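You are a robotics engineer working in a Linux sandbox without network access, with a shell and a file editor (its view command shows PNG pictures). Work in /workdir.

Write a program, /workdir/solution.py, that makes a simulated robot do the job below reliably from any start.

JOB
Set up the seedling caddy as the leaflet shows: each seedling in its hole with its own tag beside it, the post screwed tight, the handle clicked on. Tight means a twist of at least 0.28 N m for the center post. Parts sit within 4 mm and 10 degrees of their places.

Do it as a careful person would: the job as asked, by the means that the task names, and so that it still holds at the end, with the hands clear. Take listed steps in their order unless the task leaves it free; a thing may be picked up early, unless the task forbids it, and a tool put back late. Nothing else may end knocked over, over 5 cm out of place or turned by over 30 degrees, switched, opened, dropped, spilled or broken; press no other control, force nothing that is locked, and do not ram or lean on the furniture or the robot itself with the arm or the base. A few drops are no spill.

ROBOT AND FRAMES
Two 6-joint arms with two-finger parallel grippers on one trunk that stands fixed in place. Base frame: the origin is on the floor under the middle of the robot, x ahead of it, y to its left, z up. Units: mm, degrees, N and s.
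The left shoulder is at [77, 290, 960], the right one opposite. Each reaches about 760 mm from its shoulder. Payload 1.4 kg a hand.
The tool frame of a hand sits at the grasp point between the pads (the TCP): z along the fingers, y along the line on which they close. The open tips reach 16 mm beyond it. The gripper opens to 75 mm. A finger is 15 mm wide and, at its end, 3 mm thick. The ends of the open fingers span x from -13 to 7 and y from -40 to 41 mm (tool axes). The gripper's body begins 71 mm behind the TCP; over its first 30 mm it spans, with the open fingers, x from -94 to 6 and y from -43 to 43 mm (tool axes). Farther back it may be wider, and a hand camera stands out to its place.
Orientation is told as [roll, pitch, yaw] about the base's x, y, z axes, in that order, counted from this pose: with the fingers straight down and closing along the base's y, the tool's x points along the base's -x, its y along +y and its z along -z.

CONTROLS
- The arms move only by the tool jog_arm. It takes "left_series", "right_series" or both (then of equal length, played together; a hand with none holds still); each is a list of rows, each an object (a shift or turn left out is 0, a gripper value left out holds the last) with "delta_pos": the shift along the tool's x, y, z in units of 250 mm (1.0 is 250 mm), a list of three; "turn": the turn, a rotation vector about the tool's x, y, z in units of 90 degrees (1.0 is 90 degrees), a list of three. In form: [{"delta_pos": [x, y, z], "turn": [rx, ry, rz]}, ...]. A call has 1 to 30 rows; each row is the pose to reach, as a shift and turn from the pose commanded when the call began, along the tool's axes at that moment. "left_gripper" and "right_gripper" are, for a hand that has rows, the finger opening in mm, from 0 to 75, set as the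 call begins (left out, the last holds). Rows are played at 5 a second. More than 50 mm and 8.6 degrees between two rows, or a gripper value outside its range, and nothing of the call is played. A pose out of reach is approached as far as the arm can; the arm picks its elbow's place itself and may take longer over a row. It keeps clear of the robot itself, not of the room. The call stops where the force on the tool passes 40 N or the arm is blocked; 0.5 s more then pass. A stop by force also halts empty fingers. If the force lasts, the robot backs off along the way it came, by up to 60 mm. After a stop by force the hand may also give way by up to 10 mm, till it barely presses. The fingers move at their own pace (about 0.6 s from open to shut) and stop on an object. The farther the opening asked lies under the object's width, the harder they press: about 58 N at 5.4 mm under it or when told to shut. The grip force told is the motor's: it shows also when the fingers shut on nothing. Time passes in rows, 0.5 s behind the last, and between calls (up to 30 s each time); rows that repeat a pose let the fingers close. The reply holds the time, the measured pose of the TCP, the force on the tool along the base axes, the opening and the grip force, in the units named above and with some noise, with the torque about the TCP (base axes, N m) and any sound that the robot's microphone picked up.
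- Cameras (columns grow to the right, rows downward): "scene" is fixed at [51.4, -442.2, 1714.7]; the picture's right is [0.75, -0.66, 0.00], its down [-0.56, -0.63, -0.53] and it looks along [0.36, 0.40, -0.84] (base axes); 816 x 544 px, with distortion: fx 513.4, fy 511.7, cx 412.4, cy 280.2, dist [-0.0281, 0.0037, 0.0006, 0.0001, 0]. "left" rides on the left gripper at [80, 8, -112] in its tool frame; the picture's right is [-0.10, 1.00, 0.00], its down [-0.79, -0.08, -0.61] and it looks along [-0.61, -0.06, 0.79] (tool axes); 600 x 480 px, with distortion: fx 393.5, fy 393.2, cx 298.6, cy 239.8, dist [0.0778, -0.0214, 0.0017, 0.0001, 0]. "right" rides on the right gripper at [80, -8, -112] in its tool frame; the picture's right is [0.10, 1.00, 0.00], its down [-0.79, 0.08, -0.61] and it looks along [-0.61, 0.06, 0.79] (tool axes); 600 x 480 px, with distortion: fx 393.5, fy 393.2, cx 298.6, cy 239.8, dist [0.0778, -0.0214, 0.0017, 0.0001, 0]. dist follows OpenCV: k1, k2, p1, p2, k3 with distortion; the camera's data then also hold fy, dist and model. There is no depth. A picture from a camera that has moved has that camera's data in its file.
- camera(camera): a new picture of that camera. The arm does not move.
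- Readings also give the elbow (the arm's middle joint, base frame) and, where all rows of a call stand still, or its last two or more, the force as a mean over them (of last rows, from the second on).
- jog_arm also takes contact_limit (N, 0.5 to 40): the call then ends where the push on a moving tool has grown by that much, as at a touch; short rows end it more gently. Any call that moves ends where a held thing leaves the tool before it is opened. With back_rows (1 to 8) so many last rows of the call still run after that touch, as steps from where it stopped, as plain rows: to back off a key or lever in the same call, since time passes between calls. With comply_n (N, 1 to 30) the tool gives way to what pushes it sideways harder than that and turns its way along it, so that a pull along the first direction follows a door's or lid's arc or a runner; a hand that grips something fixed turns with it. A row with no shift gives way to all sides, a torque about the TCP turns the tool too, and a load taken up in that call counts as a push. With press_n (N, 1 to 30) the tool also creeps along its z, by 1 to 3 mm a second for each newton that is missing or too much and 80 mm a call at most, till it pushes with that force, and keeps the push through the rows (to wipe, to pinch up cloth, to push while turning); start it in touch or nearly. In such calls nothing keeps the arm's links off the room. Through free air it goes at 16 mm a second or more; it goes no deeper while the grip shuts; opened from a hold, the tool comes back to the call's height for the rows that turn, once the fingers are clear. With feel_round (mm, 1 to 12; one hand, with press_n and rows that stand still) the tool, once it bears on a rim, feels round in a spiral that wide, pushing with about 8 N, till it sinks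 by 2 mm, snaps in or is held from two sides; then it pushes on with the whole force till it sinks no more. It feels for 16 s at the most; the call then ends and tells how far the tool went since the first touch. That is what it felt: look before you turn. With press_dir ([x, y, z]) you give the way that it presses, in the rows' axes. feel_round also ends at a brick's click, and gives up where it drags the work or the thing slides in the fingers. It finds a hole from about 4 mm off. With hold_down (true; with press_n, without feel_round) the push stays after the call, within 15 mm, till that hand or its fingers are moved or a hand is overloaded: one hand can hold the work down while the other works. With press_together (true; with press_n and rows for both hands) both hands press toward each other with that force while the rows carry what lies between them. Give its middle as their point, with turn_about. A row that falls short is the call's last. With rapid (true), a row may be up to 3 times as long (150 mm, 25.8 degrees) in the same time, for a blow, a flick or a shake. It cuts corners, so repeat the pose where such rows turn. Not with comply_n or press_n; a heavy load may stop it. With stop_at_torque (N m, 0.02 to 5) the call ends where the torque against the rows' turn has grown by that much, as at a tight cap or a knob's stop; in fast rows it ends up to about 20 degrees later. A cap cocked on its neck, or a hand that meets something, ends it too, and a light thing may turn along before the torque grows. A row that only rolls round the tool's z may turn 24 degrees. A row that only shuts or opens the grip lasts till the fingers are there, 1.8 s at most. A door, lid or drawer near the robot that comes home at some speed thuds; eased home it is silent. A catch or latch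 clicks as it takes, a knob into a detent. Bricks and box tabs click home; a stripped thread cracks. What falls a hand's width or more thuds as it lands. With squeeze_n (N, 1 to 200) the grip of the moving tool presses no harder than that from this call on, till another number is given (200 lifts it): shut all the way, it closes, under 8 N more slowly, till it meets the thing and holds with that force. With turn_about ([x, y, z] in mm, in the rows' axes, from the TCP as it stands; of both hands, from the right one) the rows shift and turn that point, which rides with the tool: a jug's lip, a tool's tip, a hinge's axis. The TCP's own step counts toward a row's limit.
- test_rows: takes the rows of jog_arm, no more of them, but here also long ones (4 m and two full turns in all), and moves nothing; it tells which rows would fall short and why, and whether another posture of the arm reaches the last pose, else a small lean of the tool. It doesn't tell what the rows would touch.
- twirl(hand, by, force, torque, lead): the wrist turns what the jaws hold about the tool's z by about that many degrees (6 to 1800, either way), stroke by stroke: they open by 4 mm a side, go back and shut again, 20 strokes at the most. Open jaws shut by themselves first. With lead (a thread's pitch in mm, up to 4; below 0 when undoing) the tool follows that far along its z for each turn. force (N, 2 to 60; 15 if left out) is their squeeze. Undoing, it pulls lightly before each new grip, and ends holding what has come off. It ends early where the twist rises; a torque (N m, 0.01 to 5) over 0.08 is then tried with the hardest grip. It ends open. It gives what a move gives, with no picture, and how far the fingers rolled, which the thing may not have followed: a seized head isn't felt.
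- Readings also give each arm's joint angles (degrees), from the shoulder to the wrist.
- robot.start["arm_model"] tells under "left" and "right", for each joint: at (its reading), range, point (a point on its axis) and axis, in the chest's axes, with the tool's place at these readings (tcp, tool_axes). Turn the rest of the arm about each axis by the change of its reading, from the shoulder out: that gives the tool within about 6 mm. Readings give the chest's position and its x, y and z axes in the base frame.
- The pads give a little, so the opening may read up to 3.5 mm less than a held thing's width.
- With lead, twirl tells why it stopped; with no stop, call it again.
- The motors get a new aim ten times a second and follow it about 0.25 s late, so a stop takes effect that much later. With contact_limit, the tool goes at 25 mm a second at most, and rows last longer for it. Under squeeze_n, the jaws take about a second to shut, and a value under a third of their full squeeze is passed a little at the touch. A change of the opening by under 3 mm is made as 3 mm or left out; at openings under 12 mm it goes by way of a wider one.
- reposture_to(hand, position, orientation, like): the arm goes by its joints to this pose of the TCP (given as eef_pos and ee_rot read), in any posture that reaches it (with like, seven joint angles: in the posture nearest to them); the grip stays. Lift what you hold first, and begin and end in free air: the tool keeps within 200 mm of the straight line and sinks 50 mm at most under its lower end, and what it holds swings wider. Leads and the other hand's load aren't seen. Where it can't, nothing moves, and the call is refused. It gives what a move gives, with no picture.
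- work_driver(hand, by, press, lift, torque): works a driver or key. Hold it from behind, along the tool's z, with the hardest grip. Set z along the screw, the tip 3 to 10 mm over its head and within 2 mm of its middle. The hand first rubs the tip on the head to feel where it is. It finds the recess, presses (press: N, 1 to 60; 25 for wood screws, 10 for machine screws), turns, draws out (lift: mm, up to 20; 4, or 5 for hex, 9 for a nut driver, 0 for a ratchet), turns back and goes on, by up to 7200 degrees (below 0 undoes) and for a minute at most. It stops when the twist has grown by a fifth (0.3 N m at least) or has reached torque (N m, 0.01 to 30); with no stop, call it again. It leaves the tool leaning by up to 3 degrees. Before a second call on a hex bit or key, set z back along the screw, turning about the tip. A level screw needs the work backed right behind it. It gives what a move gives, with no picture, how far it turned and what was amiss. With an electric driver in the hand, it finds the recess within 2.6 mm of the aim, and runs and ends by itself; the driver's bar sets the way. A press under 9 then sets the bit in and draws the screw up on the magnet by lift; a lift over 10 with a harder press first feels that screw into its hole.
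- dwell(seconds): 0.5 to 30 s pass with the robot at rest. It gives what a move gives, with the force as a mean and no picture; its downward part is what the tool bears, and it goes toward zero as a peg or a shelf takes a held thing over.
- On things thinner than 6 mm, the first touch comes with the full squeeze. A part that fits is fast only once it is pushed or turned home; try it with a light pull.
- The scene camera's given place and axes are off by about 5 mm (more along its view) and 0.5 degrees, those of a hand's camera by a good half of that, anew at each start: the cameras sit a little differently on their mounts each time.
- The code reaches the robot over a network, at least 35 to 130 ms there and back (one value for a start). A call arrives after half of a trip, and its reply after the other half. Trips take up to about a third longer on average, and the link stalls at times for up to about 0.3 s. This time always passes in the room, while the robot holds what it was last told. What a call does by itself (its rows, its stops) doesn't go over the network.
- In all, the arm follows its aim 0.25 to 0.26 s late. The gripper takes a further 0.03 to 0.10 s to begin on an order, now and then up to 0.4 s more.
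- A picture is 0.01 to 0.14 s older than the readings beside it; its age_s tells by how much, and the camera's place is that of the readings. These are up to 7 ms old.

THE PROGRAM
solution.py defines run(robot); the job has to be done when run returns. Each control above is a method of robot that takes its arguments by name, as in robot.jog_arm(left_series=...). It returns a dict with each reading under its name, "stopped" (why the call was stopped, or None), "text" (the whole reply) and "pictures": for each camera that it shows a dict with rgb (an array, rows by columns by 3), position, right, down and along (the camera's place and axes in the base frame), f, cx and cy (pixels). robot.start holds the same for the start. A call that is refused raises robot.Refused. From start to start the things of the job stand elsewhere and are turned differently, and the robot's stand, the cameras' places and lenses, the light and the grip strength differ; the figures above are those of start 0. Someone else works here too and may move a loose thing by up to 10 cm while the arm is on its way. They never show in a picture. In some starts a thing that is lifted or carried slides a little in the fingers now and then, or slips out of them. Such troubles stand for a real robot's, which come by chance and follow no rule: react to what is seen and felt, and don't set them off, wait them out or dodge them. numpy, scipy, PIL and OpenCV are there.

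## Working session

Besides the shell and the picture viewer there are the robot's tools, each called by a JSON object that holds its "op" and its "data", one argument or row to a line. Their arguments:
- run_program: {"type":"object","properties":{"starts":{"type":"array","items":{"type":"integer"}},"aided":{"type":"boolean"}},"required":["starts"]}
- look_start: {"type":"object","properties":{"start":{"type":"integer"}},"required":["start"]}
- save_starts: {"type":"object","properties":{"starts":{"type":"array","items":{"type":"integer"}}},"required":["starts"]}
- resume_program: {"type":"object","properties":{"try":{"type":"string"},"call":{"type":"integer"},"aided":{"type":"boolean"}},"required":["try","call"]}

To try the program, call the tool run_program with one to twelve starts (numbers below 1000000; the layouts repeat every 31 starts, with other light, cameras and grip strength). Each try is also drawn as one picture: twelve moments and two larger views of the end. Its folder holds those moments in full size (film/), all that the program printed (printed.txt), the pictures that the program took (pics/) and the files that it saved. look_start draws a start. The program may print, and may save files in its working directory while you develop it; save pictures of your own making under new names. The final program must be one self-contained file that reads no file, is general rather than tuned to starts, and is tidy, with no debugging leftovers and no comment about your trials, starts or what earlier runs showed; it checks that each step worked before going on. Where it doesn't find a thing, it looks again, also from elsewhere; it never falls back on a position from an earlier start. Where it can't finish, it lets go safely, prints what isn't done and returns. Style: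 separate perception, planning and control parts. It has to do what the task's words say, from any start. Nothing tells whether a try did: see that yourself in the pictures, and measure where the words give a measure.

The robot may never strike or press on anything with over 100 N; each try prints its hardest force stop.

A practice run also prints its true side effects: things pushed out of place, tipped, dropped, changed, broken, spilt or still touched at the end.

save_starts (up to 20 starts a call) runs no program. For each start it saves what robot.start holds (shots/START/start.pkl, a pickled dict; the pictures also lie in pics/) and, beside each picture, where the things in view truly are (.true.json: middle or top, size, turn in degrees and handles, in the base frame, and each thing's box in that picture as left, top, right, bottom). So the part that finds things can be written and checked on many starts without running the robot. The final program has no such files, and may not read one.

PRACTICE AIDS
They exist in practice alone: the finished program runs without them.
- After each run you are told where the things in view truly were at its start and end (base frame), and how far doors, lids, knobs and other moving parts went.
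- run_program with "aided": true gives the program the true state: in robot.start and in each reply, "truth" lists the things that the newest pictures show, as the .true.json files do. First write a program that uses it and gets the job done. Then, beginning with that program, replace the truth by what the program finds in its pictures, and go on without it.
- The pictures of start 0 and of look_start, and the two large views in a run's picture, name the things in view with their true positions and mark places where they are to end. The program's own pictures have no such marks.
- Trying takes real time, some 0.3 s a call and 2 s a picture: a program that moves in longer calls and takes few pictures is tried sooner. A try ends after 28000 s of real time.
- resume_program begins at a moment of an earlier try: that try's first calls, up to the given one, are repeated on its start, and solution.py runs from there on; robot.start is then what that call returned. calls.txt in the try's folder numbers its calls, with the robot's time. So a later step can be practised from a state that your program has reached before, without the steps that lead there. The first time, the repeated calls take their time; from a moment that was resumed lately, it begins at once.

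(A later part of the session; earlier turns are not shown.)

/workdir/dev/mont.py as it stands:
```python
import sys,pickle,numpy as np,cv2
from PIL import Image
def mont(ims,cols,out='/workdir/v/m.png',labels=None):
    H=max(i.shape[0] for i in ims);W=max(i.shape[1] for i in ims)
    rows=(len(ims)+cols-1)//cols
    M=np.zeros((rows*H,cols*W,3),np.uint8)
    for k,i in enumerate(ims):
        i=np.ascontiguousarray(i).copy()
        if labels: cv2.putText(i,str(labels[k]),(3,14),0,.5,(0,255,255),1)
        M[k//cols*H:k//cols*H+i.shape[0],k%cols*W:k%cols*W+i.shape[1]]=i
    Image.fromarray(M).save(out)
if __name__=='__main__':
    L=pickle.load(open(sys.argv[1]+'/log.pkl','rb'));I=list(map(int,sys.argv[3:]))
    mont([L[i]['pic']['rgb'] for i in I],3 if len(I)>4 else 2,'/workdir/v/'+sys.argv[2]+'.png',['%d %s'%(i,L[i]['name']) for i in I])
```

{"op": "run_program", "data": {
  "starts": [268,269,270,271,272,273,274,275,276,277,278,279],
  "aided": false
}}

```text
start 268: the program ran to its end; ended at 1359 s after 665 calls; force stops 0; side effects: none; picture: runs/057_start268/film.png
truly, at the start (base frame, mm): cup plate middle [544.0, 365.0, 764.0], turned -90.0 degrees; collard seedling middle [621.0, -105.0, 794.0], turned -173.0 degrees; collard tag middle [409.0, -280.0, 778.0], turned -90.0 degrees; kohlrabi seedling middle [532.0, -93.0, 794.0], turned -46.0 degrees; kohlrabi tag middle [359.0, -280.0, 778.0], turned -90.0 degrees; mustard seedling middle [599.0, -195.0, 795.0], turned -88.0 degrees; mustard tag middle [359.0, -110.0, 778.0], turned -90.0 degrees; mustard seedling middle [504.0, -280.0, 795.0], turned -76.0 degrees; mustard tag middle [409.0, -195.0, 778.0], turned -90.0 degrees; collard seedling middle [520.0, -196.0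, 794.0], turned 10.0 degrees; collard tag middle [409.0, -110.0, 778.0], turned -90.0 degrees; kohlrabi seedling middle [614.0, -297.0, 794.0], turned 31.0 degrees; kohlrabi tag middle [359.0, -195.0, 778.0], turned -90.0 degrees; center post middle [381.0, 319.0, 762.0], turned -152.0 degrees; carry handle middle [378.0, 492.0, 761.0], turned -96.0 degrees; caddy board middle [494.0, 80.0, 754.0], turned -90.0 degrees
truly, at the end (base frame, mm): cup plate middle [516.0, 77.0, 783.0], turned -90.0 degrees; collard seedling middle [474.0, 159.0, 798.0], turned -165.0 degrees; collard tag middle [601.0, 76.0, 808.0], turned -91.0 degrees; kohlrabi seedling middle [474.0, 77.0, 798.0], turned 12.0 degrees; kohlrabi tag middle [601.0, -3.0, 808.0], turned -91.0 degrees; mustard seedling middle [558.0, 156.0, 799.0], turned -125.0 degrees; mustard tag middle [600.0, 156.0, 808.0], turned -90.0 degrees; mustard seedling middle [473.0, -2.0, 799.0], turned 56.0 degrees; mustard tag middle [433.0, -2.0, 808.0], turned -90.0 degrees; collard seedling middle [560.0, 77.0, 798.0], turned -47.0 degrees; collard tag middle [430.0, 157.0, 808.0], turned -90.0 degrees; kohlrabi seedling middle [559.0, -2.0, 798.0], turned 95.0 degrees; kohlrabi tag middle [432.0, 78.0, 808.0], turned -90.0 degrees; center post middle [516.0, 77.0, 851.0], turned 85.0 degrees; carry handle middle [516.0, 77.0, 911.0], turned 88.0 degrees
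Trouble: the fingers missed the plate
The caddy is set up.

start 269: the program ran to its end; ended at 1247 s after 607 calls; force stops 0; side effects: none; picture: runs/057_start269/film.png
truly, at the start (base frame, mm): cup plate middle [444.0, 315.0, 764.0], turned -90.0 degrees; collard seedling middle [499.0, -161.0, 794.0], turned -100.0 degrees; collard tag middle [309.0, -330.0, 778.0], turned -90.0 degrees; kohlrabi seedling middle [404.0, -160.0, 794.0], turned -100.0 degrees; kohlrabi tag middle [259.0, -330.0, 778.0], turned -90.0 degrees; mustard seedling middle [499.0, -245.0, 795.0], turned -88.0 degrees; mustard tag middle [259.0, -160.0, 778.0], turned -90.0 degrees; mustard seedling middle [433.0, -360.0, 795.0], turned -170.0 degrees; mustard tag middle [309.0, -245.0, 778.0], turned -90.0 degrees; collard seedling middle [353.0, -259.0, 794.0], turned 5.0 degrees; collard tag middle [309.0, -160.0, 778.0], turned -90.0 degrees; kohlrabi seedling middle [515.0, -348.0, 794.0], turned 29.0 degrees; kohlrabi tag middle [259.0, -245.0, 778.0], turned -90.0 degrees; center post middle [227.0, 258.0, 760.0], turned -113.0 degrees; carry handle middle [230.0, 340.0, 761.0], turned 95.0 degrees; caddy board middle [394.0, 30.0, 754.0], turned -90.0 degrees
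truly, at the end (base frame, mm): cup plate middle [414.0, 31.0, 783.0], turned 90.0 degrees; collard seedling middle [370.0, 111.0, 798.0], turned -78.0 degrees; collard tag middle [501.0, 32.0, 808.0], turned -90.0 degrees; kohlrabi seedling middle [370.0, 33.0, 798.0], turned 150.0 degrees; kohlrabi tag middle [498.0, -48.0, 808.0], turned -90.0 degrees; mustard seedling middle [457.0, 111.0, 799.0], turned -97.0 degrees; mustard tag middle [499.0, 111.0, 808.0], turned -91.0 degrees; mustard seedling middle [369.0, -47.0, 799.0], turned -176.0 degrees; mustard tag middle [328.0, -48.0, 808.0], turned -89.0 degrees; collard seedling middle [456.0, 31.0, 798.0], turned 24.0 degrees; collard tag middle [329.0, 112.0, 808.0], turned -90.0 degrees; kohlrabi seedling middle [457.0, -50.0, 798.0], turned -72.0 degrees; kohlrabi tag middle [328.0, 32.0, 808.0], turned -90.0 degrees; center post middle [414.0, 31.0, 851.0], turned -138.0 degrees; carry handle middle [414.0, 31.0, 911.0], turned 90.0 degrees; dosing cup middle [604.0, -730.0, 925.0], turned -90.0 degrees
The caddy is set up.

start 270: the program ran to its end; ended at 1439 s after 728 calls; force stops 0; side effects: none; picture: runs/057_start270/film.png
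truly, at the start (base frame, mm): cup plate middle [540.0, 301.0, 764.0], turned 95.0 degrees; collard seedling middle [599.0, -211.0, 794.0], turned -100.0 degrees; collard tag middle [409.0, -380.0, 778.0], turned -90.0 degrees; kohlrabi seedling middle [471.0, -196.0, 794.0], turned -103.0 degrees; kohlrabi tag middle [359.0, -380.0, 778.0], turned -90.0 degrees; mustard seedling middle [624.0, -327.0, 795.0], turned 101.0 degrees; mustard tag middle [359.0, -210.0, 778.0], turned -90.0 degrees; mustard seedling middle [521.0, -415.0, 795.0], turned -77.0 degrees; mustard tag middle [409.0, -295.0, 778.0], turned -90.0 degrees; collard seedling middle [540.0, -296.0, 794.0], turned -132.0 degrees; collard tag middle [409.0, -210.0, 778.0], turned -90.0 degrees; kohlrabi seedling middle [619.0, -421.0, 794.0], turned -66.0 degrees; kohlrabi tag middle [359.0, -295.0, 778.0], turned -90.0 degrees; center post middle [379.0, 160.0, 762.0], turned 138.0 degrees; carry handle middle [390.0, 302.0, 761.0], turned 109.0 degrees; caddy board middle [494.0, -20.0, 754.0], turned -90.0 degrees
truly, at the end (base frame, mm): cup plate middle [512.0, -21.0, 783.0], turned 90.0 degrees; collard seedling middle [470.0, 57.0, 798.0], turned -38.0 degrees; collard tag middle [598.0, -22.0, 808.0], turned -90.0 degrees; kohlrabi seedling middle [470.0, -21.0, 798.0], turned -52.0 degrees; kohlrabi tag middle [597.0, -102.0, 808.0], turned -90.0 degrees; mustard seedling middle [556.0, 59.0, 799.0], turned -178.0 degrees; mustard tag middle [425.0, -100.0, 808.0], turned -90.0 degrees; mustard seedling middle [469.0, -102.0, 799.0], turned -128.0 degrees; mustard tag middle [598.0, 58.0, 808.0], turned -90.0 degrees; collard seedling middle [556.0, -21.0, 798.0], turned -121.0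 degrees; collard tag middle [426.0, 60.0, 808.0], turned -90.0 degrees; kohlrabi seedling middle [555.0, -102.0, 798.0], turned -28.0 degrees; kohlrabi tag middle [427.0, -21.0, 808.0], turned -90.0 degrees; center post middle [513.0, -21.0, 851.0], turned 33.0 degrees; carry handle middle [513.0, -21.0, 911.0], turned 89.0 degrees
Trouble: the left arm stopped: stopped in row 7 (left hand): the held thing left the tool; the commanded pose is now the measured one
Trouble: the post is not down on the plate
The caddy is set up.

start 271: the program ran to its end; ended at 1443 s after 709 calls; force stops 0; side effects: none; picture: runs/057_start271/film.png
truly, at the start (base frame, mm): cup plate middle [545.0, 431.0, 764.0], turned -95.0 degrees; collard seedling middle [610.0, -37.0, 794.0], turned -175.0 degrees; collard tag middle [409.0, -230.0, 778.0], turned -90.0 degrees; kohlrabi seedling middle [474.0, -43.0, 794.0], turned 100.0 degrees; kohlrabi tag middle [359.0, -230.0, 778.0], turned -90.0 degrees; mustard seedling middle [599.0, -145.0, 795.0], turned -88.0 degrees; mustard tag middle [359.0, -60.0, 778.0], turned -90.0 degrees; mustard seedling middle [504.0, -230.0, 795.0], turned -76.0 degrees; mustard tag middle [409.0, -145.0, 778.0], turned -90.0 degrees; collard seedling middle [487.0, -148.0, 794.0], turned 171.0 degrees; collard tag middle [409.0, -60.0, 778.0], turned -90.0 degrees; kohlrabi seedling middle [599.0, -230.0, 794.0], turned -76.0 degrees; kohlrabi tag middle [359.0, -145.0, 778.0], turned -90.0 degrees; center post middle [343.0, 301.0, 761.0], turned -179.0 degrees; carry handle middle [359.0, 422.0, 761.0], turned -2.0 degrees; caddy board middle [494.0, 130.0, 754.0], turned -90.0 degrees
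truly, at the end (base frame, mm): cup plate middle [516.0, 127.0, 783.0], turned -90.0 degrees; collard seedling middle [470.0, 206.0, 798.0], turned -177.0 degrees; collard tag middle [603.0, 127.0, 808.0], turned -90.0 degrees; kohlrabi seedling middle [471.0, 127.0, 798.0], turned 102.0 degrees; kohlrabi tag middle [599.0, 47.0, 808.0], turned -90.0 degrees; mustard seedling middle [557.0, 207.0, 799.0], turned 75.0 degrees; mustard tag middle [598.0, 208.0, 808.0], turned -90.0 degrees; mustard seedling middle [473.0, 46.0, 799.0], turned 44.0 degrees; mustard tag middle [433.0, 47.0, 808.0], turned -90.0 degrees; collard seedling middle [558.0, 126.0, 798.0], turned -117.0 degrees; collard tag middle [428.0, 207.0, 808.0], turned -90.0 degrees; kohlrabi seedling middle [559.0, 46.0, 798.0], turned -23.0 degrees; kohlrabi tag middle [431.0, 127.0, 808.0], turned -90.0 degrees; center post middle [516.0, 127.0, 851.0], turned 87.0 degrees; carry handle middle [516.0, 127.0, 911.0], turned 89.0 degrees
The caddy is set up.

start 272: the program ran to its end; ended at 1735 s after 838 calls; force stops 0; side effects: none; picture: runs/057_start272/film.png
truly, at the start (base frame, mm): cup plate middle [594.0, 365.0, 764.0], turned -90.0 degrees; collard seedling middle [649.0, -110.0, 794.0], turned -100.0 degrees; collard tag middle [459.0, -280.0, 778.0], turned -90.0 degrees; kohlrabi seedling middle [504.0, -91.0, 794.0], turned 77.0 degrees; kohlrabi tag middle [409.0, -280.0, 778.0], turned -90.0 degrees; mustard seedling middle [667.0, -222.0, 795.0], turned -101.0 degrees; mustard tag middle [409.0, -110.0, 778.0], turned -90.0 degrees; mustard seedling middle [522.0, -318.0, 795.0], turned 36.0 degrees; mustard tag middle [459.0, -195.0, 778.0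], turned -90.0 degrees; collard seedling middle [532.0, -204.0, 794.0], turned 145.0 degrees; collard tag middle [459.0, -110.0, 778.0], turned -90.0 degrees; kohlrabi seedling middle [662.0, -419.0, 764.0], turned 179.0 degrees; kohlrabi tag middle [409.0, -195.0, 778.0], turned -90.0 degrees; center post middle [398.0, 301.0, 762.0], turned -128.0 degrees; caddy board middle [544.0, 80.0, 754.0], turned -90.0 degrees; green drip tray middle [564.0, 80.0, 780.0], turned -90.0 degrees
truly, at the end (base frame, mm): cup plate middle [541.0, 75.0, 783.0], turned -93.0 degrees; collard seedling middle [502.0, 157.0, 798.0], turned -68.0 degrees; collard tag middle [623.0, 71.0, 808.0], turned -93.0 degrees; kohlrabi seedling middle [498.0, 78.0, 798.0], turned 145.0 degrees; kohlrabi tag middle [620.0, -9.0, 808.0], turned -93.0 degrees; mustard seedling middle [494.0, -3.0, 799.0], turned -95.0 degrees; mustard tag middle [627.0, 151.0, 808.0], turned -93.0 degrees; mustard seedling middle [588.0, 152.0, 799.0], turned 136.0 degrees; mustard tag middle [450.0, 0.0, 808.0], turned -93.0 degrees; collard seedling middle [584.0, 74.0, 798.0], turned 74.0 degrees; collard tag middle [458.0, 159.0, 808.0], turned -93.0 degrees; kohlrabi seedling middle [581.0, -8.0, 798.0], turned -116.0 degrees; kohlrabi tag middle [454.0, 80.0, 808.0], turned -93.0 degrees; center post middle [541.0, 75.0, 851.0], turned 77.0 degrees; carry handle middle [541.0, 75.0, 911.0], turned 88.0 degrees
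Trouble: the kohlrabi seedling has slid in the fingers
Trouble: the kohlrabi seedling has slid in the fingers
Trouble: the kohlrabi seedling is not where it was
The caddy is set up.

start 273: the program ran to its end; ended at 1643 s after 775 calls; force stops 0; side effects: none; picture: runs/057_start273/film.png
truly, at the start (base frame, mm): cup plate middle [544.0, 415.0, 764.0], turned -90.0 degrees; collard seedling middle [599.0, -60.0, 794.0], turned -100.0 degrees; collard tag middle [409.0, -230.0, 778.0], turned -90.0 degrees; kohlrabi seedling middle [464.0, -42.0, 794.0], turned -74.0 degrees; kohlrabi tag middle [359.0, -230.0, 778.0], turned -90.0 degrees; mustard seedling middle [631.0, -137.0, 795.0], turned 64.0 degrees; mustard tag middle [359.0, -60.0, 778.0], turned -90.0 degrees; mustard seedling middle [453.0, -243.0, 795.0], turned 172.0 degrees; mustard tag middle [409.0, -145.0, 778.0], turned -90.0 degrees; collard seedling middle [500.0, -158.0, 794.0], turned -171.0 degrees; collard tag middle [409.0, -60.0, 778.0], turned -90.0 degrees; kohlrabi seedling middle [630.0, -284.0, 794.0], turned 86.0 degrees; kohlrabi tag middle [359.0, -145.0, 778.0], turned -90.0 degrees; center post middle [312.0, 378.0, 758.0], turned 172.0 degrees; carry handle middle [306.0, 479.0, 755.0], turned -104.0 degrees; caddy board middle [494.0, 130.0, 754.0], turned -90.0 degrees
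truly, at the end (base frame, mm): cup plate middle [515.0, 130.0, 783.0], turned -91.0 degrees; collard seedling middle [473.0, 210.0, 798.0], turned -72.0 degrees; collard tag middle [601.0, 128.0, 808.0], turned -91.0 degrees; kohlrabi seedling middle [473.0, 129.0, 798.0], turned -39.0 degrees; kohlrabi tag middle [599.0, 48.0, 808.0], turned -91.0 degrees; mustard seedling middle [559.0, 208.0, 799.0], turned -138.0 degrees; mustard tag middle [599.0, 209.0, 808.0], turned -91.0 degrees; mustard seedling middle [470.0, 50.0, 799.0], turned -160.0 degrees; mustard tag middle [429.0, 51.0, 808.0], turned -90.0 degrees; collard seedling middle [558.0, 130.0, 798.0], turned 131.0 degrees; collard tag middle [432.0, 211.0, 808.0], turned -91.0 degrees; kohlrabi seedling middle [558.0, 50.0, 798.0], turned 56.0 degrees; kohlrabi tag middle [428.0, 130.0, 808.0], turned -91.0 degrees; center post middle [515.0, 129.0, 851.0], turned 81.0 degrees; carry handle middle [515.0, 129.0, 911.0], turned 90.0 degrees
Trouble: the post is not where it was
Trouble: the post is not where it was
The caddy is set up.

start 274: the program ran to its end; ended at 1375 s after 675 calls; force stops 0; side effects: none; picture: runs/057_start274/film.png
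truly, at the start (base frame, mm): cup plate middle [530.0, 553.0, 762.0], turned -1.0 degrees; collard seedling middle [565.0, 5.0, 794.0], turned 6.0 degrees; collard tag middle [359.0, -180.0, 778.0], turned -90.0 degrees; kohlrabi seedling middle [439.0, 9.0, 794.0], turned 10.0 degrees; kohlrabi tag middle [309.0, -180.0, 778.0], turned -90.0 degrees; mustard seedling middle [549.0, -95.0, 795.0], turned -88.0 degrees; mustard tag middle [309.0, -10.0, 778.0], turned -90.0 degrees; mustard seedling middle [406.0, -171.0, 795.0], turned -65.0 degrees; mustard tag middle [359.0, -95.0, 778.0], turned -90.0 degrees; collard seedling middle [472.0, -89.0, 794.0], turned -88.0 degrees; collard tag middle [359.0, -10.0, 778.0], turned -90.0 degrees; kohlrabi seedling middle [555.0, -300.0, 764.0], turned 175.0 degrees; kohlrabi tag middle [309.0, -95.0, 778.0], turned -90.0 degrees; center post middle [319.0, 422.0, 762.0], turned -18.0 degrees; carry handle middle [348.0, 526.0, 761.0], turned -125.0 degrees; caddy board middle [444.0, 180.0, 754.0], turned -90.0 degrees
truly, at the end (base frame, mm): cup plate middle [462.0, 182.0, 783.0], turned -90.0 degrees; collard seedling middle [419.0, 262.0, 798.0], turned -12.0 degrees; collard tag middle [547.0, 181.0, 808.0], turned -91.0 degrees; kohlrabi seedling middle [420.0, 182.0, 798.0], turned -71.0 degrees; kohlrabi tag middle [547.0, 101.0, 808.0], turned -90.0 degrees; mustard seedling middle [506.0, 259.0, 799.0], turned -80.0 degrees; mustard tag middle [548.0, 262.0, 808.0], turned -90.0 degrees; mustard seedling middle [419.0, 103.0, 799.0], turned -25.0 degrees; mustard tag middle [377.0, 102.0, 808.0], turned -91.0 degrees; collard seedling middle [506.0, 180.0, 798.0], turned -103.0 degrees; collard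 tag middle [378.0, 262.0, 808.0], turned -90.0 degrees; kohlrabi seedling middle [505.0, 102.0, 798.0], turned -103.0 degrees; kohlrabi tag middle [377.0, 182.0, 808.0], turned -90.0 degrees; center post middle [463.0, 181.0, 851.0], turned 50.0 degrees; carry handle middle [463.0, 181.0, 911.0], turned 88.0 degrees; caddy board middle [444.0, 180.0, 754.0], turned -90.0 degrees
The caddy is set up.

start 275: the program ran to its end; ended at 1405 s after 684 calls; force stops 0; side effects: none; picture: runs/057_start275/film.png
truly, at the start (base frame, mm): cup plate middle [544.0, 315.0, 764.0], turned -90.0 degrees; collard seedling middle [599.0, -161.0, 794.0], turned -100.0 degrees; collard tag middle [409.0, -330.0, 778.0], turned -90.0 degrees; kohlrabi seedling middle [523.0, -176.0, 794.0], turned 1.0 degrees; kohlrabi tag middle [359.0, -330.0, 778.0], turned -90.0 degrees; mustard seedling middle [617.0, -262.0, 795.0], turned 178.0 degrees; mustard tag middle [359.0, -160.0, 778.0], turned -90.0 degrees; mustard seedling middle [514.0, -365.0, 795.0], turned -113.0 degrees; mustard tag middle [409.0, -245.0, 778.0], turned -90.0 degrees; collard seedling middle [504.0, -246.0, 794.0], turned -88.0 degrees; collard tag middle [409.0, -160.0, 778.0], turned -90.0 degrees; kohlrabi seedling middle [574.0, -444.0, 764.0], turned 156.0 degrees; kohlrabi tag middle [359.0, -245.0, 778.0], turned -90.0 degrees; center post middle [320.0, 266.0, 759.0], turned -177.0 degrees; carry handle middle [363.0, 387.0, 761.0], turned 176.0 degrees; caddy board middle [494.0, 30.0, 754.0], turned -90.0 degrees
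truly, at the end (base frame, mm): cup plate middle [514.0, 29.0, 783.0], turned -90.0 degrees; collard seedling middle [473.0, 108.0, 798.0], turned -39.0 degrees; collard tag middle [599.0, 28.0, 808.0], turned -90.0 degrees; kohlrabi seedling middle [471.0, 29.0, 798.0], turned 89.0 degrees; kohlrabi tag middle [599.0, -52.0, 808.0], turned -90.0 degrees; mustard seedling middle [558.0, 108.0, 799.0], turned -148.0 degrees; mustard tag middle [600.0, 108.0, 808.0], turned -90.0 degrees; mustard seedling middle [471.0, -51.0, 799.0], turned -125.0 degrees; mustard tag middle [428.0, -51.0, 808.0], turned -90.0 degrees; collard seedling middle [558.0, 27.0, 798.0], turned -45.0 degrees; collard tag middle [431.0, 109.0, 808.0], turned -90.0 degrees; kohlrabi seedling middle [557.0, -52.0, 798.0], turned -67.0 degrees; kohlrabi tag middle [430.0, 30.0, 808.0], turned -90.0 degrees; center post middle [515.0, 29.0, 851.0], turned 96.0 degrees; carry handle middle [515.0, 29.0, 911.0], turned 90.0 degrees
The caddy is set up.

start 276: the program ran to its end; ended at 1442 s after 707 calls; force stops 0; side effects: none; picture: runs/057_start276/film.png
truly, at the start (base frame, mm): cup plate middle [494.0, 315.0, 764.0], turned -90.0 degrees; collard seedling middle [549.0, -161.0, 794.0], turned -100.0 degrees; collard tag middle [359.0, -330.0, 778.0], turned -90.0 degrees; kohlrabi seedling middle [469.0, -160.0, 794.0], turned 155.0 degrees; kohlrabi tag middle [309.0, -330.0, 778.0], turned -90.0 degrees; mustard seedling middle [549.0, -245.0, 795.0], turned -88.0 degrees; mustard tag middle [309.0, -160.0, 778.0], turned -90.0 degrees; mustard seedling middle [441.0, -363.0, 795.0], turned 45.0 degrees; mustard tag middle [359.0, -245.0, 778.0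], turned -90.0 degrees; collard seedling middle [454.0, -246.0, 794.0], turned -88.0 degrees; collard tag middle [359.0, -160.0, 778.0], turned -90.0 degrees; kohlrabi seedling middle [556.0, -465.0, 764.0], turned 162.0 degrees; kohlrabi tag middle [309.0, -245.0, 778.0], turned -90.0 degrees; center post middle [280.0, 212.0, 759.0], turned -174.0 degrees; carry handle middle [299.0, 304.0, 761.0], turned 96.0 degrees; caddy board middle [444.0, 30.0, 754.0], turned -90.0 degrees
truly, at the end (base frame, mm): cup plate middle [466.0, 31.0, 783.0], turned 90.0 degrees; collard seedling middle [422.0, 110.0, 798.0], turned -129.0 degrees; kohlrabi seedling middle [509.0, -49.0, 798.0], turned 11.0 degrees; kohlrabi tag middle [550.0, -50.0, 808.0], turned -90.0 degrees; mustard seedling middle [510.0, 111.0, 799.0], turned -125.0 degrees; mustard tag middle [551.0, 111.0, 808.0], turned -90.0 degrees; mustard seedling middle [422.0, -49.0, 799.0], turned 27.0 degrees; mustard tag middle [381.0, -49.0, 808.0], turned -90.0 degrees; collard seedling middle [508.0, 29.0, 798.0], turned -147.0 degrees; collard tag middle [381.0, 111.0, 808.0], turned -90.0 degrees; kohlrabi seedling middle [423.0, 32.0, 798.0], turned 175.0 degrees; kohlrabi tag middle [380.0, 31.0, 808.0], turned -90.0 degrees; center post middle [466.0, 32.0, 851.0], turned 29.0 degrees; carry handle middle [466.0, 32.0, 911.0], turned 89.0 degrees
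Trouble: the left arm stopped: stopped in row 7 (left hand): the held thing left the tool; the commanded pose is now the measured one
Trouble: the kohlrabi seedling is not where it was
Trouble: the post is not where it was
Trouble: the left arm stopped: stopped in row 7 (left hand): the held thing left the tool; the commanded pose is now the measured one
The caddy is set up.

start 277: the program ran to its end; ended at 1347 s after 664 calls; force stops 0; side effects: none; picture: runs/057_start277/film.png
truly, at the start (base frame, mm): cup plate middle [543.0, 523.0, 764.0], turned -173.0 degrees; collard seedling middle [599.0, -11.0, 794.0], turned -100.0 degrees; collard tag middle [409.0, -180.0, 778.0], turned -90.0 degrees; kohlrabi seedling middle [521.0, 17.0, 794.0], turned 84.0 degrees; kohlrabi tag middle [359.0, -180.0, 778.0], turned -90.0 degrees; mustard seedling middle [599.0, -95.0, 795.0], turned -88.0 degrees; mustard tag middle [359.0, -10.0, 778.0], turned -90.0 degrees; mustard seedling middle [497.0, -213.0, 795.0], turned 12.0 degrees; mustard tag middle [409.0, -95.0, 778.0], turned -90.0 degrees; collard seedling middle [472.0, -132.0, 794.0], turned 153.0 degrees; collard tag middle [409.0, -10.0, 778.0], turned -90.0 degrees; kohlrabi seedling middle [608.0, -216.0, 794.0], turned -26.0 degrees; kohlrabi tag middle [359.0, -95.0, 778.0], turned -90.0 degrees; center post middle [309.0, 416.0, 757.0], turned 166.0 degrees; carry handle middle [347.0, 541.0, 761.0], turned -78.0 degrees; caddy board middle [494.0, 180.0, 754.0], turned -90.0 degrees
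truly, at the end (base frame, mm): cup plate middle [519.0, 183.0, 783.0], turned 90.0 degrees; collard seedling middle [476.0, 261.0, 798.0], turned -26.0 degrees; collard tag middle [604.0, 182.0, 808.0], turned -90.0 degrees; kohlrabi seedling middle [476.0, 182.0, 798.0], turned 144.0 degrees; kohlrabi tag middle [604.0, 103.0, 808.0], turned -90.0 degrees; mustard seedling middle [561.0, 264.0, 799.0], turned -103.0 degrees; mustard tag middle [604.0, 263.0, 808.0], turned -90.0 degrees; mustard seedling middle [475.0, 102.0, 799.0], turned -37.0 degrees; mustard tag middle [434.0, 103.0, 808.0], turned -90.0 degrees; collard seedling middle [562.0, 182.0, 798.0], turned -125.0 degrees; collard tag middle [434.0, 262.0, 808.0], turned -90.0 degrees; kohlrabi seedling middle [562.0, 101.0, 798.0], turned -70.0 degrees; kohlrabi tag middle [434.0, 183.0, 808.0], turned -90.0 degrees; center post middle [518.0, 182.0, 851.0], turned -135.0 degrees; carry handle middle [518.0, 182.0, 911.0], turned 89.0 degrees
The caddy is set up.

start 278: the program ran to its end; ended at 1554 s after 733 calls; force stops 0; side effects: none; picture: runs/057_start278/film.png
truly, at the start (base frame, mm): cup plate middle [494.0, 365.0, 764.0], turned -90.0 degrees; collard seedling middle [549.0, -110.0, 794.0], turned -100.0 degrees; collard tag middle [359.0, -280.0, 778.0], turned -90.0 degrees; kohlrabi seedling middle [471.0, -89.0, 794.0], turned 145.0 degrees; kohlrabi tag middle [309.0, -280.0, 778.0], turned -90.0 degrees; mustard seedling middle [549.0, -195.0, 795.0], turned -88.0 degrees; mustard tag middle [309.0, -110.0, 778.0], turned -90.0 degrees; mustard seedling middle [407.0, -306.0, 795.0], turned 83.0 degrees; mustard tag middle [359.0, -195.0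, 778.0], turned -90.0 degrees; collard seedling middle [422.0, -186.0, 794.0], turned -77.0 degrees; collard tag middle [359.0, -110.0, 778.0], turned -90.0 degrees; kohlrabi seedling middle [505.0, -403.0, 763.0], turned -17.0 degrees; kohlrabi tag middle [309.0, -195.0, 778.0], turned -90.0 degrees; center post middle [314.0, 273.0, 762.0], turned 14.0 degrees; carry handle middle [270.0, 366.0, 761.0], turned 83.0 degrees; caddy board middle [444.0, 80.0, 754.0], turned -90.0 degrees
truly, at the end (base frame, mm): cup plate middle [467.0, 81.0, 783.0], turned 89.0 degrees; collard seedling middle [423.0, 161.0, 798.0], turned -129.0 degrees; collard tag middle [552.0, 80.0, 808.0], turned -91.0 degrees; kohlrabi seedling middle [509.0, 0.0, 798.0], turned -137.0 degrees; kohlrabi tag middle [552.0, 0.0, 808.0], turned -91.0 degrees; mustard seedling middle [509.0, 161.0, 799.0], turned -141.0 degrees; mustard tag middle [553.0, 160.0, 808.0], turned -91.0 degrees; mustard seedling middle [424.0, 3.0, 799.0], turned 119.0 degrees; collard seedling middle [510.0, 81.0, 798.0], turned -146.0 degrees; collard tag middle [383.0, 162.0, 808.0], turned -91.0 degrees; kohlrabi seedling middle [423.0, 81.0, 798.0], turned 72.0 degrees; kohlrabi tag middle [382.0, 82.0, 808.0], turned -90.0 degrees; center post middle [467.0, 81.0, 851.0], turned 54.0 degrees; carry handle middle [467.0, 81.0, 911.0], turned 89.0 degrees
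Trouble: the post is not where it was
The caddy is set up.

start 279: the program ran to its end; ended at 1381 s after 691 calls; force stops 0; side effects: none; picture: runs/057_start279/film.png
truly, at the start (base frame, mm): cup plate middle [523.0, 423.0, 764.0], turned -77.0 degrees; collard seedling middle [599.0, -110.0, 794.0], turned -100.0 degrees; collard tag middle [409.0, -280.0, 778.0], turned -90.0 degrees; kohlrabi seedling middle [497.0, -116.0, 794.0], turned -176.0 degrees; kohlrabi tag middle [359.0, -280.0, 778.0], turned -90.0 degrees; mustard seedling middle [599.0, -195.0, 795.0], turned -88.0 degrees; mustard tag middle [359.0, -110.0, 778.0], turned -90.0 degrees; mustard seedling middle [520.0, -314.0, 795.0], turned 35.0 degrees; mustard tag middle [409.0, -195.0, 778.0], turned -90.0 degrees; collard seedling middle [504.0, -195.0, 794.0], turned -88.0 degrees; collard tag middle [409.0, -110.0, 778.0], turned -90.0 degrees; kohlrabi seedling middle [596.0, -346.0, 794.0], turned -91.0 degrees; kohlrabi tag middle [359.0, -195.0, 778.0], turned -90.0 degrees; center post middle [308.0, 291.0, 757.0], turned 135.0 degrees; carry handle middle [343.0, 375.0, 761.0], turned -35.0 degrees; caddy board middle [494.0, 80.0, 754.0], turned -90.0 degrees
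truly, at the end (base frame, mm): cup plate middle [519.0, 77.0, 783.0], turned -90.0 degrees; collard tag middle [604.0, 76.0, 808.0], turned -90.0 degrees; kohlrabi seedling middle [475.0, 76.0, 798.0], turned -122.0 degrees; kohlrabi tag middle [603.0, -3.0, 808.0], turned -92.0 degrees; mustard seedling middle [562.0, 155.0, 799.0], turned -67.0 degrees; mustard tag middle [604.0, 156.0, 808.0], turned -91.0 degrees; mustard seedling middle [475.0, -3.0, 799.0], turned -63.0 degrees; collard seedling middle [561.0, 77.0, 798.0], turned -130.0 degrees; kohlrabi seedling middle [561.0, -3.0, 798.0], turned -107.0 degrees; center post middle [519.0, 77.0, 851.0], turned -140.0 degrees; carry handle middle [519.0, 77.0, 911.0], turned 89.0 degrees
The caddy is set up.
```

```bash
cd /workdir/dev; cat chk.py; head -c 900 e055.txt; echo; cat lastpics.py; cat cp.py; ls ../runs/057_start279
```

```text
import sys,numpy as np
L={(43,80):'m',(43,0):'c',(43,-80):'k',(-43,80):'c',(-43,0):'k',(-43,-80):'m'}
for line in open(sys.argv[1]):
    if not line.strip(): continue
    n,rest=line.split(':');items=[i.split() for i in rest.split(';')]
    D=[(i[0],np.array(list(map(float,i[1:])))) for i in items]
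    P=dict(D)['P'];yaw=np.radians((P[3]+90+90)%180-90);c,s=np.cos(yaw),np.sin(yaw);R=np.array([[c,-s],[s,c]])
    worst={};used=set()
    for name,v in D:
        q=R.T@(v[:2]-P[:2])
        if name in 'PO' or name=='H': d=np.hypot(*q);k=name
        else:
            k='tag' if name[1]=='t' else 'cup'
            cands=[((85*np.sign(x) if k=='tag' else x),y) for (x,y),kk in L.items() if kk==name[0]]
            at=min(cands,key=lambda a:np.hypot(*(q-a)));d=np.hypot(*(q-at));used.add(at)
        worst[k]=max(worst.get(k,0),round(float(d),1))
    print(n,worst,'places filled',len(used))
248: P 516 79 783 -90; cs 473 159; ct 601 78; ks 473 77; kt 600 -1; ms 560 157; mt 599 158; ms 473 0; mt 430 0; cs 560 78; ct 432 160; ks 558 -1; kt 431 80; O 517 79; H 517 79
249: P 515 80 783 -91; cs 472 160; ct 601 79; ks 472 82; kt 599 0; ms 559 161; mt 599 160; ms 473 2; mt 429 2; cs 559 80; ct 432 161; ks 558 1; kt 431 81; O 516 80; H 516 80
250: P 542 78 783 -92; cs 501 158; ct 625 75; ks 499 79; kt 622 -4; ms 497 -1; mt 631 155; ms 586 157; mt 453 1; cs 586 79; ct 457 161; ks 582 -3; kt 455 81; O 542 78; H 542 78
251: P 464 32 783 -90; cs 420 111; ct 549 33; ks 422 33; kt 549 -47; ms 507 111; mt 548 112; ms 421 -48; mt 379 -49; cs 505 31; ct 379 111; ks 508 -47; kt 378 31; O 464 32; H 464 32
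252: P 413 82 783 -91; cs 371 162; ct 498 81; ks 371 82; kt 497 2; ms 456 162; mt 499 160; ms 370 3; mt 328 3; cs 455 81; ct 329 162; ks 456 2; kt 327 83; O 413 81; H 413 81
253: P 518 130 78
import sys,glob,numpy as np
from PIL import Image
from mont import mont
ims=[];L=[]
k=int(sys.argv[1])
for run in sys.argv[2:]:
    for f in sorted(glob.glob('/workdir/runs/%s/pics/*.png'%run),key=lambda f:int(f.split('/')[-1].split('_')[0]))[-k:]:
        ims.append(np.array(Image.open(f).convert('RGB'))[:380]);L.append(run[-3:]+' '+f.split('/')[-1][:-4])
mont(ims,3,labels=L)
# cp.py RUN callA callB [stride]: pictures taken between two calls, labelled by call and time
import sys,glob,numpy as np,cv2
from PIL import Image
from mont import mont
run=sys.argv[1];a,b=int(sys.argv[2]),int(sys.argv[3]);st=int(sys.argv[4]) if len(sys.argv)>4 else 1
d=glob.glob('/workdir/runs/%s*'%run)[0]
cams=[l.split() for l in open(d+'/calls.txt') if 'camera' in l]
fs=sorted(glob.glob(d+'/pics/*.png'),key=lambda f:int(f.split('/')[-1].split('_')[0]))[-len(cams):]
sel=[(c,f) for c,f in zip(cams,fs) if a<=int(c[0])<=b][::st]
ims=[np.array(Image.open(f).convert('RGB'))[:380] for c,f in sel];L=['c%s %ss %s'%(c[0],c[1].split('.')[0],f.split('_')[-1][0]) for c,f in sel]
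print(L)
k=1 if len(ims)<=6 else .75 if len(ims)<=12 else .55
mont([cv2.resize(i,None,fx=k,fy=k,interpolation=cv2.INTER_AREA) for i in ims],3 if len(ims)<=6 else 4 if len(ims)<=12 else 5,labels=L)
calls.txt
film
film.png
pics
printed.txt
solution.py
```

```bash
cd /workdir/dev; cat > e057.txt <<'E'
268: P 516 77 783 -90; cs 474 159; ct 601 76; ks 474 77; kt 601 -3; ms 558 156; mt 600 156; ms 473 -2; mt 433 -2; cs 560 77; ct 430 157; ks 559 -2; kt 432 78; O 516 77; H 516 77
269: P 414 31 783 90; cs 370 111; ct 501 32; ks 370 33; kt 498 -48; ms 457 111; mt 499 111; ms 369 -47; mt 328 -48; cs 456 31; ct 329 112; ks 457 -50; kt 328 32; O 414 31; H 414 31
270: P 512 -21 783 90; cs 470 57; ct 598 -22; ks 470 -21; kt 597 -102; ms 556 59; mt 425 -100; ms 469 -102; mt 598 58; cs 556 -21; ct 426 60; ks 555 -102; kt 427 -21; O 513 -21; H 513 -21
271: P 516 127 783 -90; cs 470 206; ct 603 127; ks 471 127; kt 599 47; ms 557 207; mt 598 208; ms 473 46; mt 433 47; cs 558 126; ct 428 207; ks 559 46; kt 431 127; O 516 127; H 516 127
272: P 541 75 783 -93; cs 502 157; ct 623 71; ks 498 78; kt 620 -9; ms 494 -3; mt 627 151; ms 588 152; mt 450 0; cs 584 74; ct 458 159; ks 581 -8; kt 454 80; O 541 75; H 541 75
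273: P 515 130 783 -91; cs 473 210; ct 601 128; ks 473 129; kt 599 48; ms 559 208; mt 599 209; ms 470 50; mt 429 51; cs 558 130; ct 432 211; ks 558 50; kt 428 130; O 515 129; H 515 129
274: P 462 182 783 -90; cs 419 262; ct 547 181; ks 420 182; kt 547 101; ms 506 259; mt 548 262; ms 419 103; mt 377 102; cs 506 180; ct 378 262; ks 505 102; kt 377 182; O 463 181; H 463 181
275: P 514 29 783 -90; cs 473 108; ct 599 28; ks 471 29; kt 599 -52; ms 558 108; mt 600 108; ms 471 -51; mt 428 -51; cs 558 27; ct 431 109; ks 557 -52; kt 430 30; O 515 29; H 515 29
276: P 466 31 783 90; cs 422 110; ks 509 -49; kt 550 -50; ms 510 111; mt 551 111; ms 422 -49; mt 381 -49; cs 508 29; ct 381 111; ks 423 32; kt 380 31; O 466 32; H 466 32
277: P 519 183 783 90; cs 476 261; ct 604 182; ks 476 182; kt 604 103; ms 561 264; mt 604 263; ms 475 102; mt 434 103; cs 562 182; ct 434 262; ks 562 101; kt 434 183; O 518 182; H 518 182
278: P 467 81 783 89; cs 423 161; ct 552 80; ks 509 0; kt 552 0; ms 509 161; mt 553 160; ms 424 3; cs 510 81; ct 383 162; ks 423 81; kt 382 82; O 467 81; H 467 81
279: P 519 77 783 -90; ct 604 76; ks 475 76; kt 603 -3; ms 562 155; mt 604 156; ms 475 -3; cs 561 77; ks 561 -3; O 519 77; H 519 77
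E
python3 chk.py e057.txt; python3 lastpics.py 3 057_start276 057_start278 057_start279
```

```text
268 {'P': 0, 'cup': 2.2, 'tag': 2.2, 'O': 0, 'H': 0} places filled 12
269 {'P': 0, 'cup': 2.8, 'tag': 2.2, 'O': 0, 'H': 0} places filled 12
270 {'P': 0, 'cup': 2.2, 'tag': 2.2, 'O': 1.0, 'H': 1.0} places filled 12
271 {'P': 0, 'cup': 3.2, 'tag': 3.2, 'O': 0, 'H': 0} places filled 12
272 {'P': 0, 'cup': 1.5, 'tag': 3.1, 'O': 0, 'H': 0} places filled 12
273 {'P': 0, 'cup': 2.0, 'tag': 2.5, 'O': 1.0, 'H': 1.0} places filled 12
274 {'P': 0, 'cup': 3.2, 'tag': 1.0, 'O': 1.4, 'H': 1.4} places filled 12
275 {'P': 0, 'cup': 2.2, 'tag': 2.0, 'O': 1.0, 'H': 1.0} places filled 12
276 {'P': 0, 'cup': 2.2, 'tag': 1.4, 'O': 1.0, 'H': 1.0} places filled 11
277 {'P': 0, 'cup': 2.0, 'tag': 1.0, 'O': 1.4, 'H': 1.4} places filled 12
278 {'P': 0, 'cup': 2.5, 'tag': 1.5, 'O': 0, 'H': 0} places filled 11
279 {'P': 0, 'tag': 1.0, 'cup': 2.0, 'O': 0, 'H': 0} places filled 8
```

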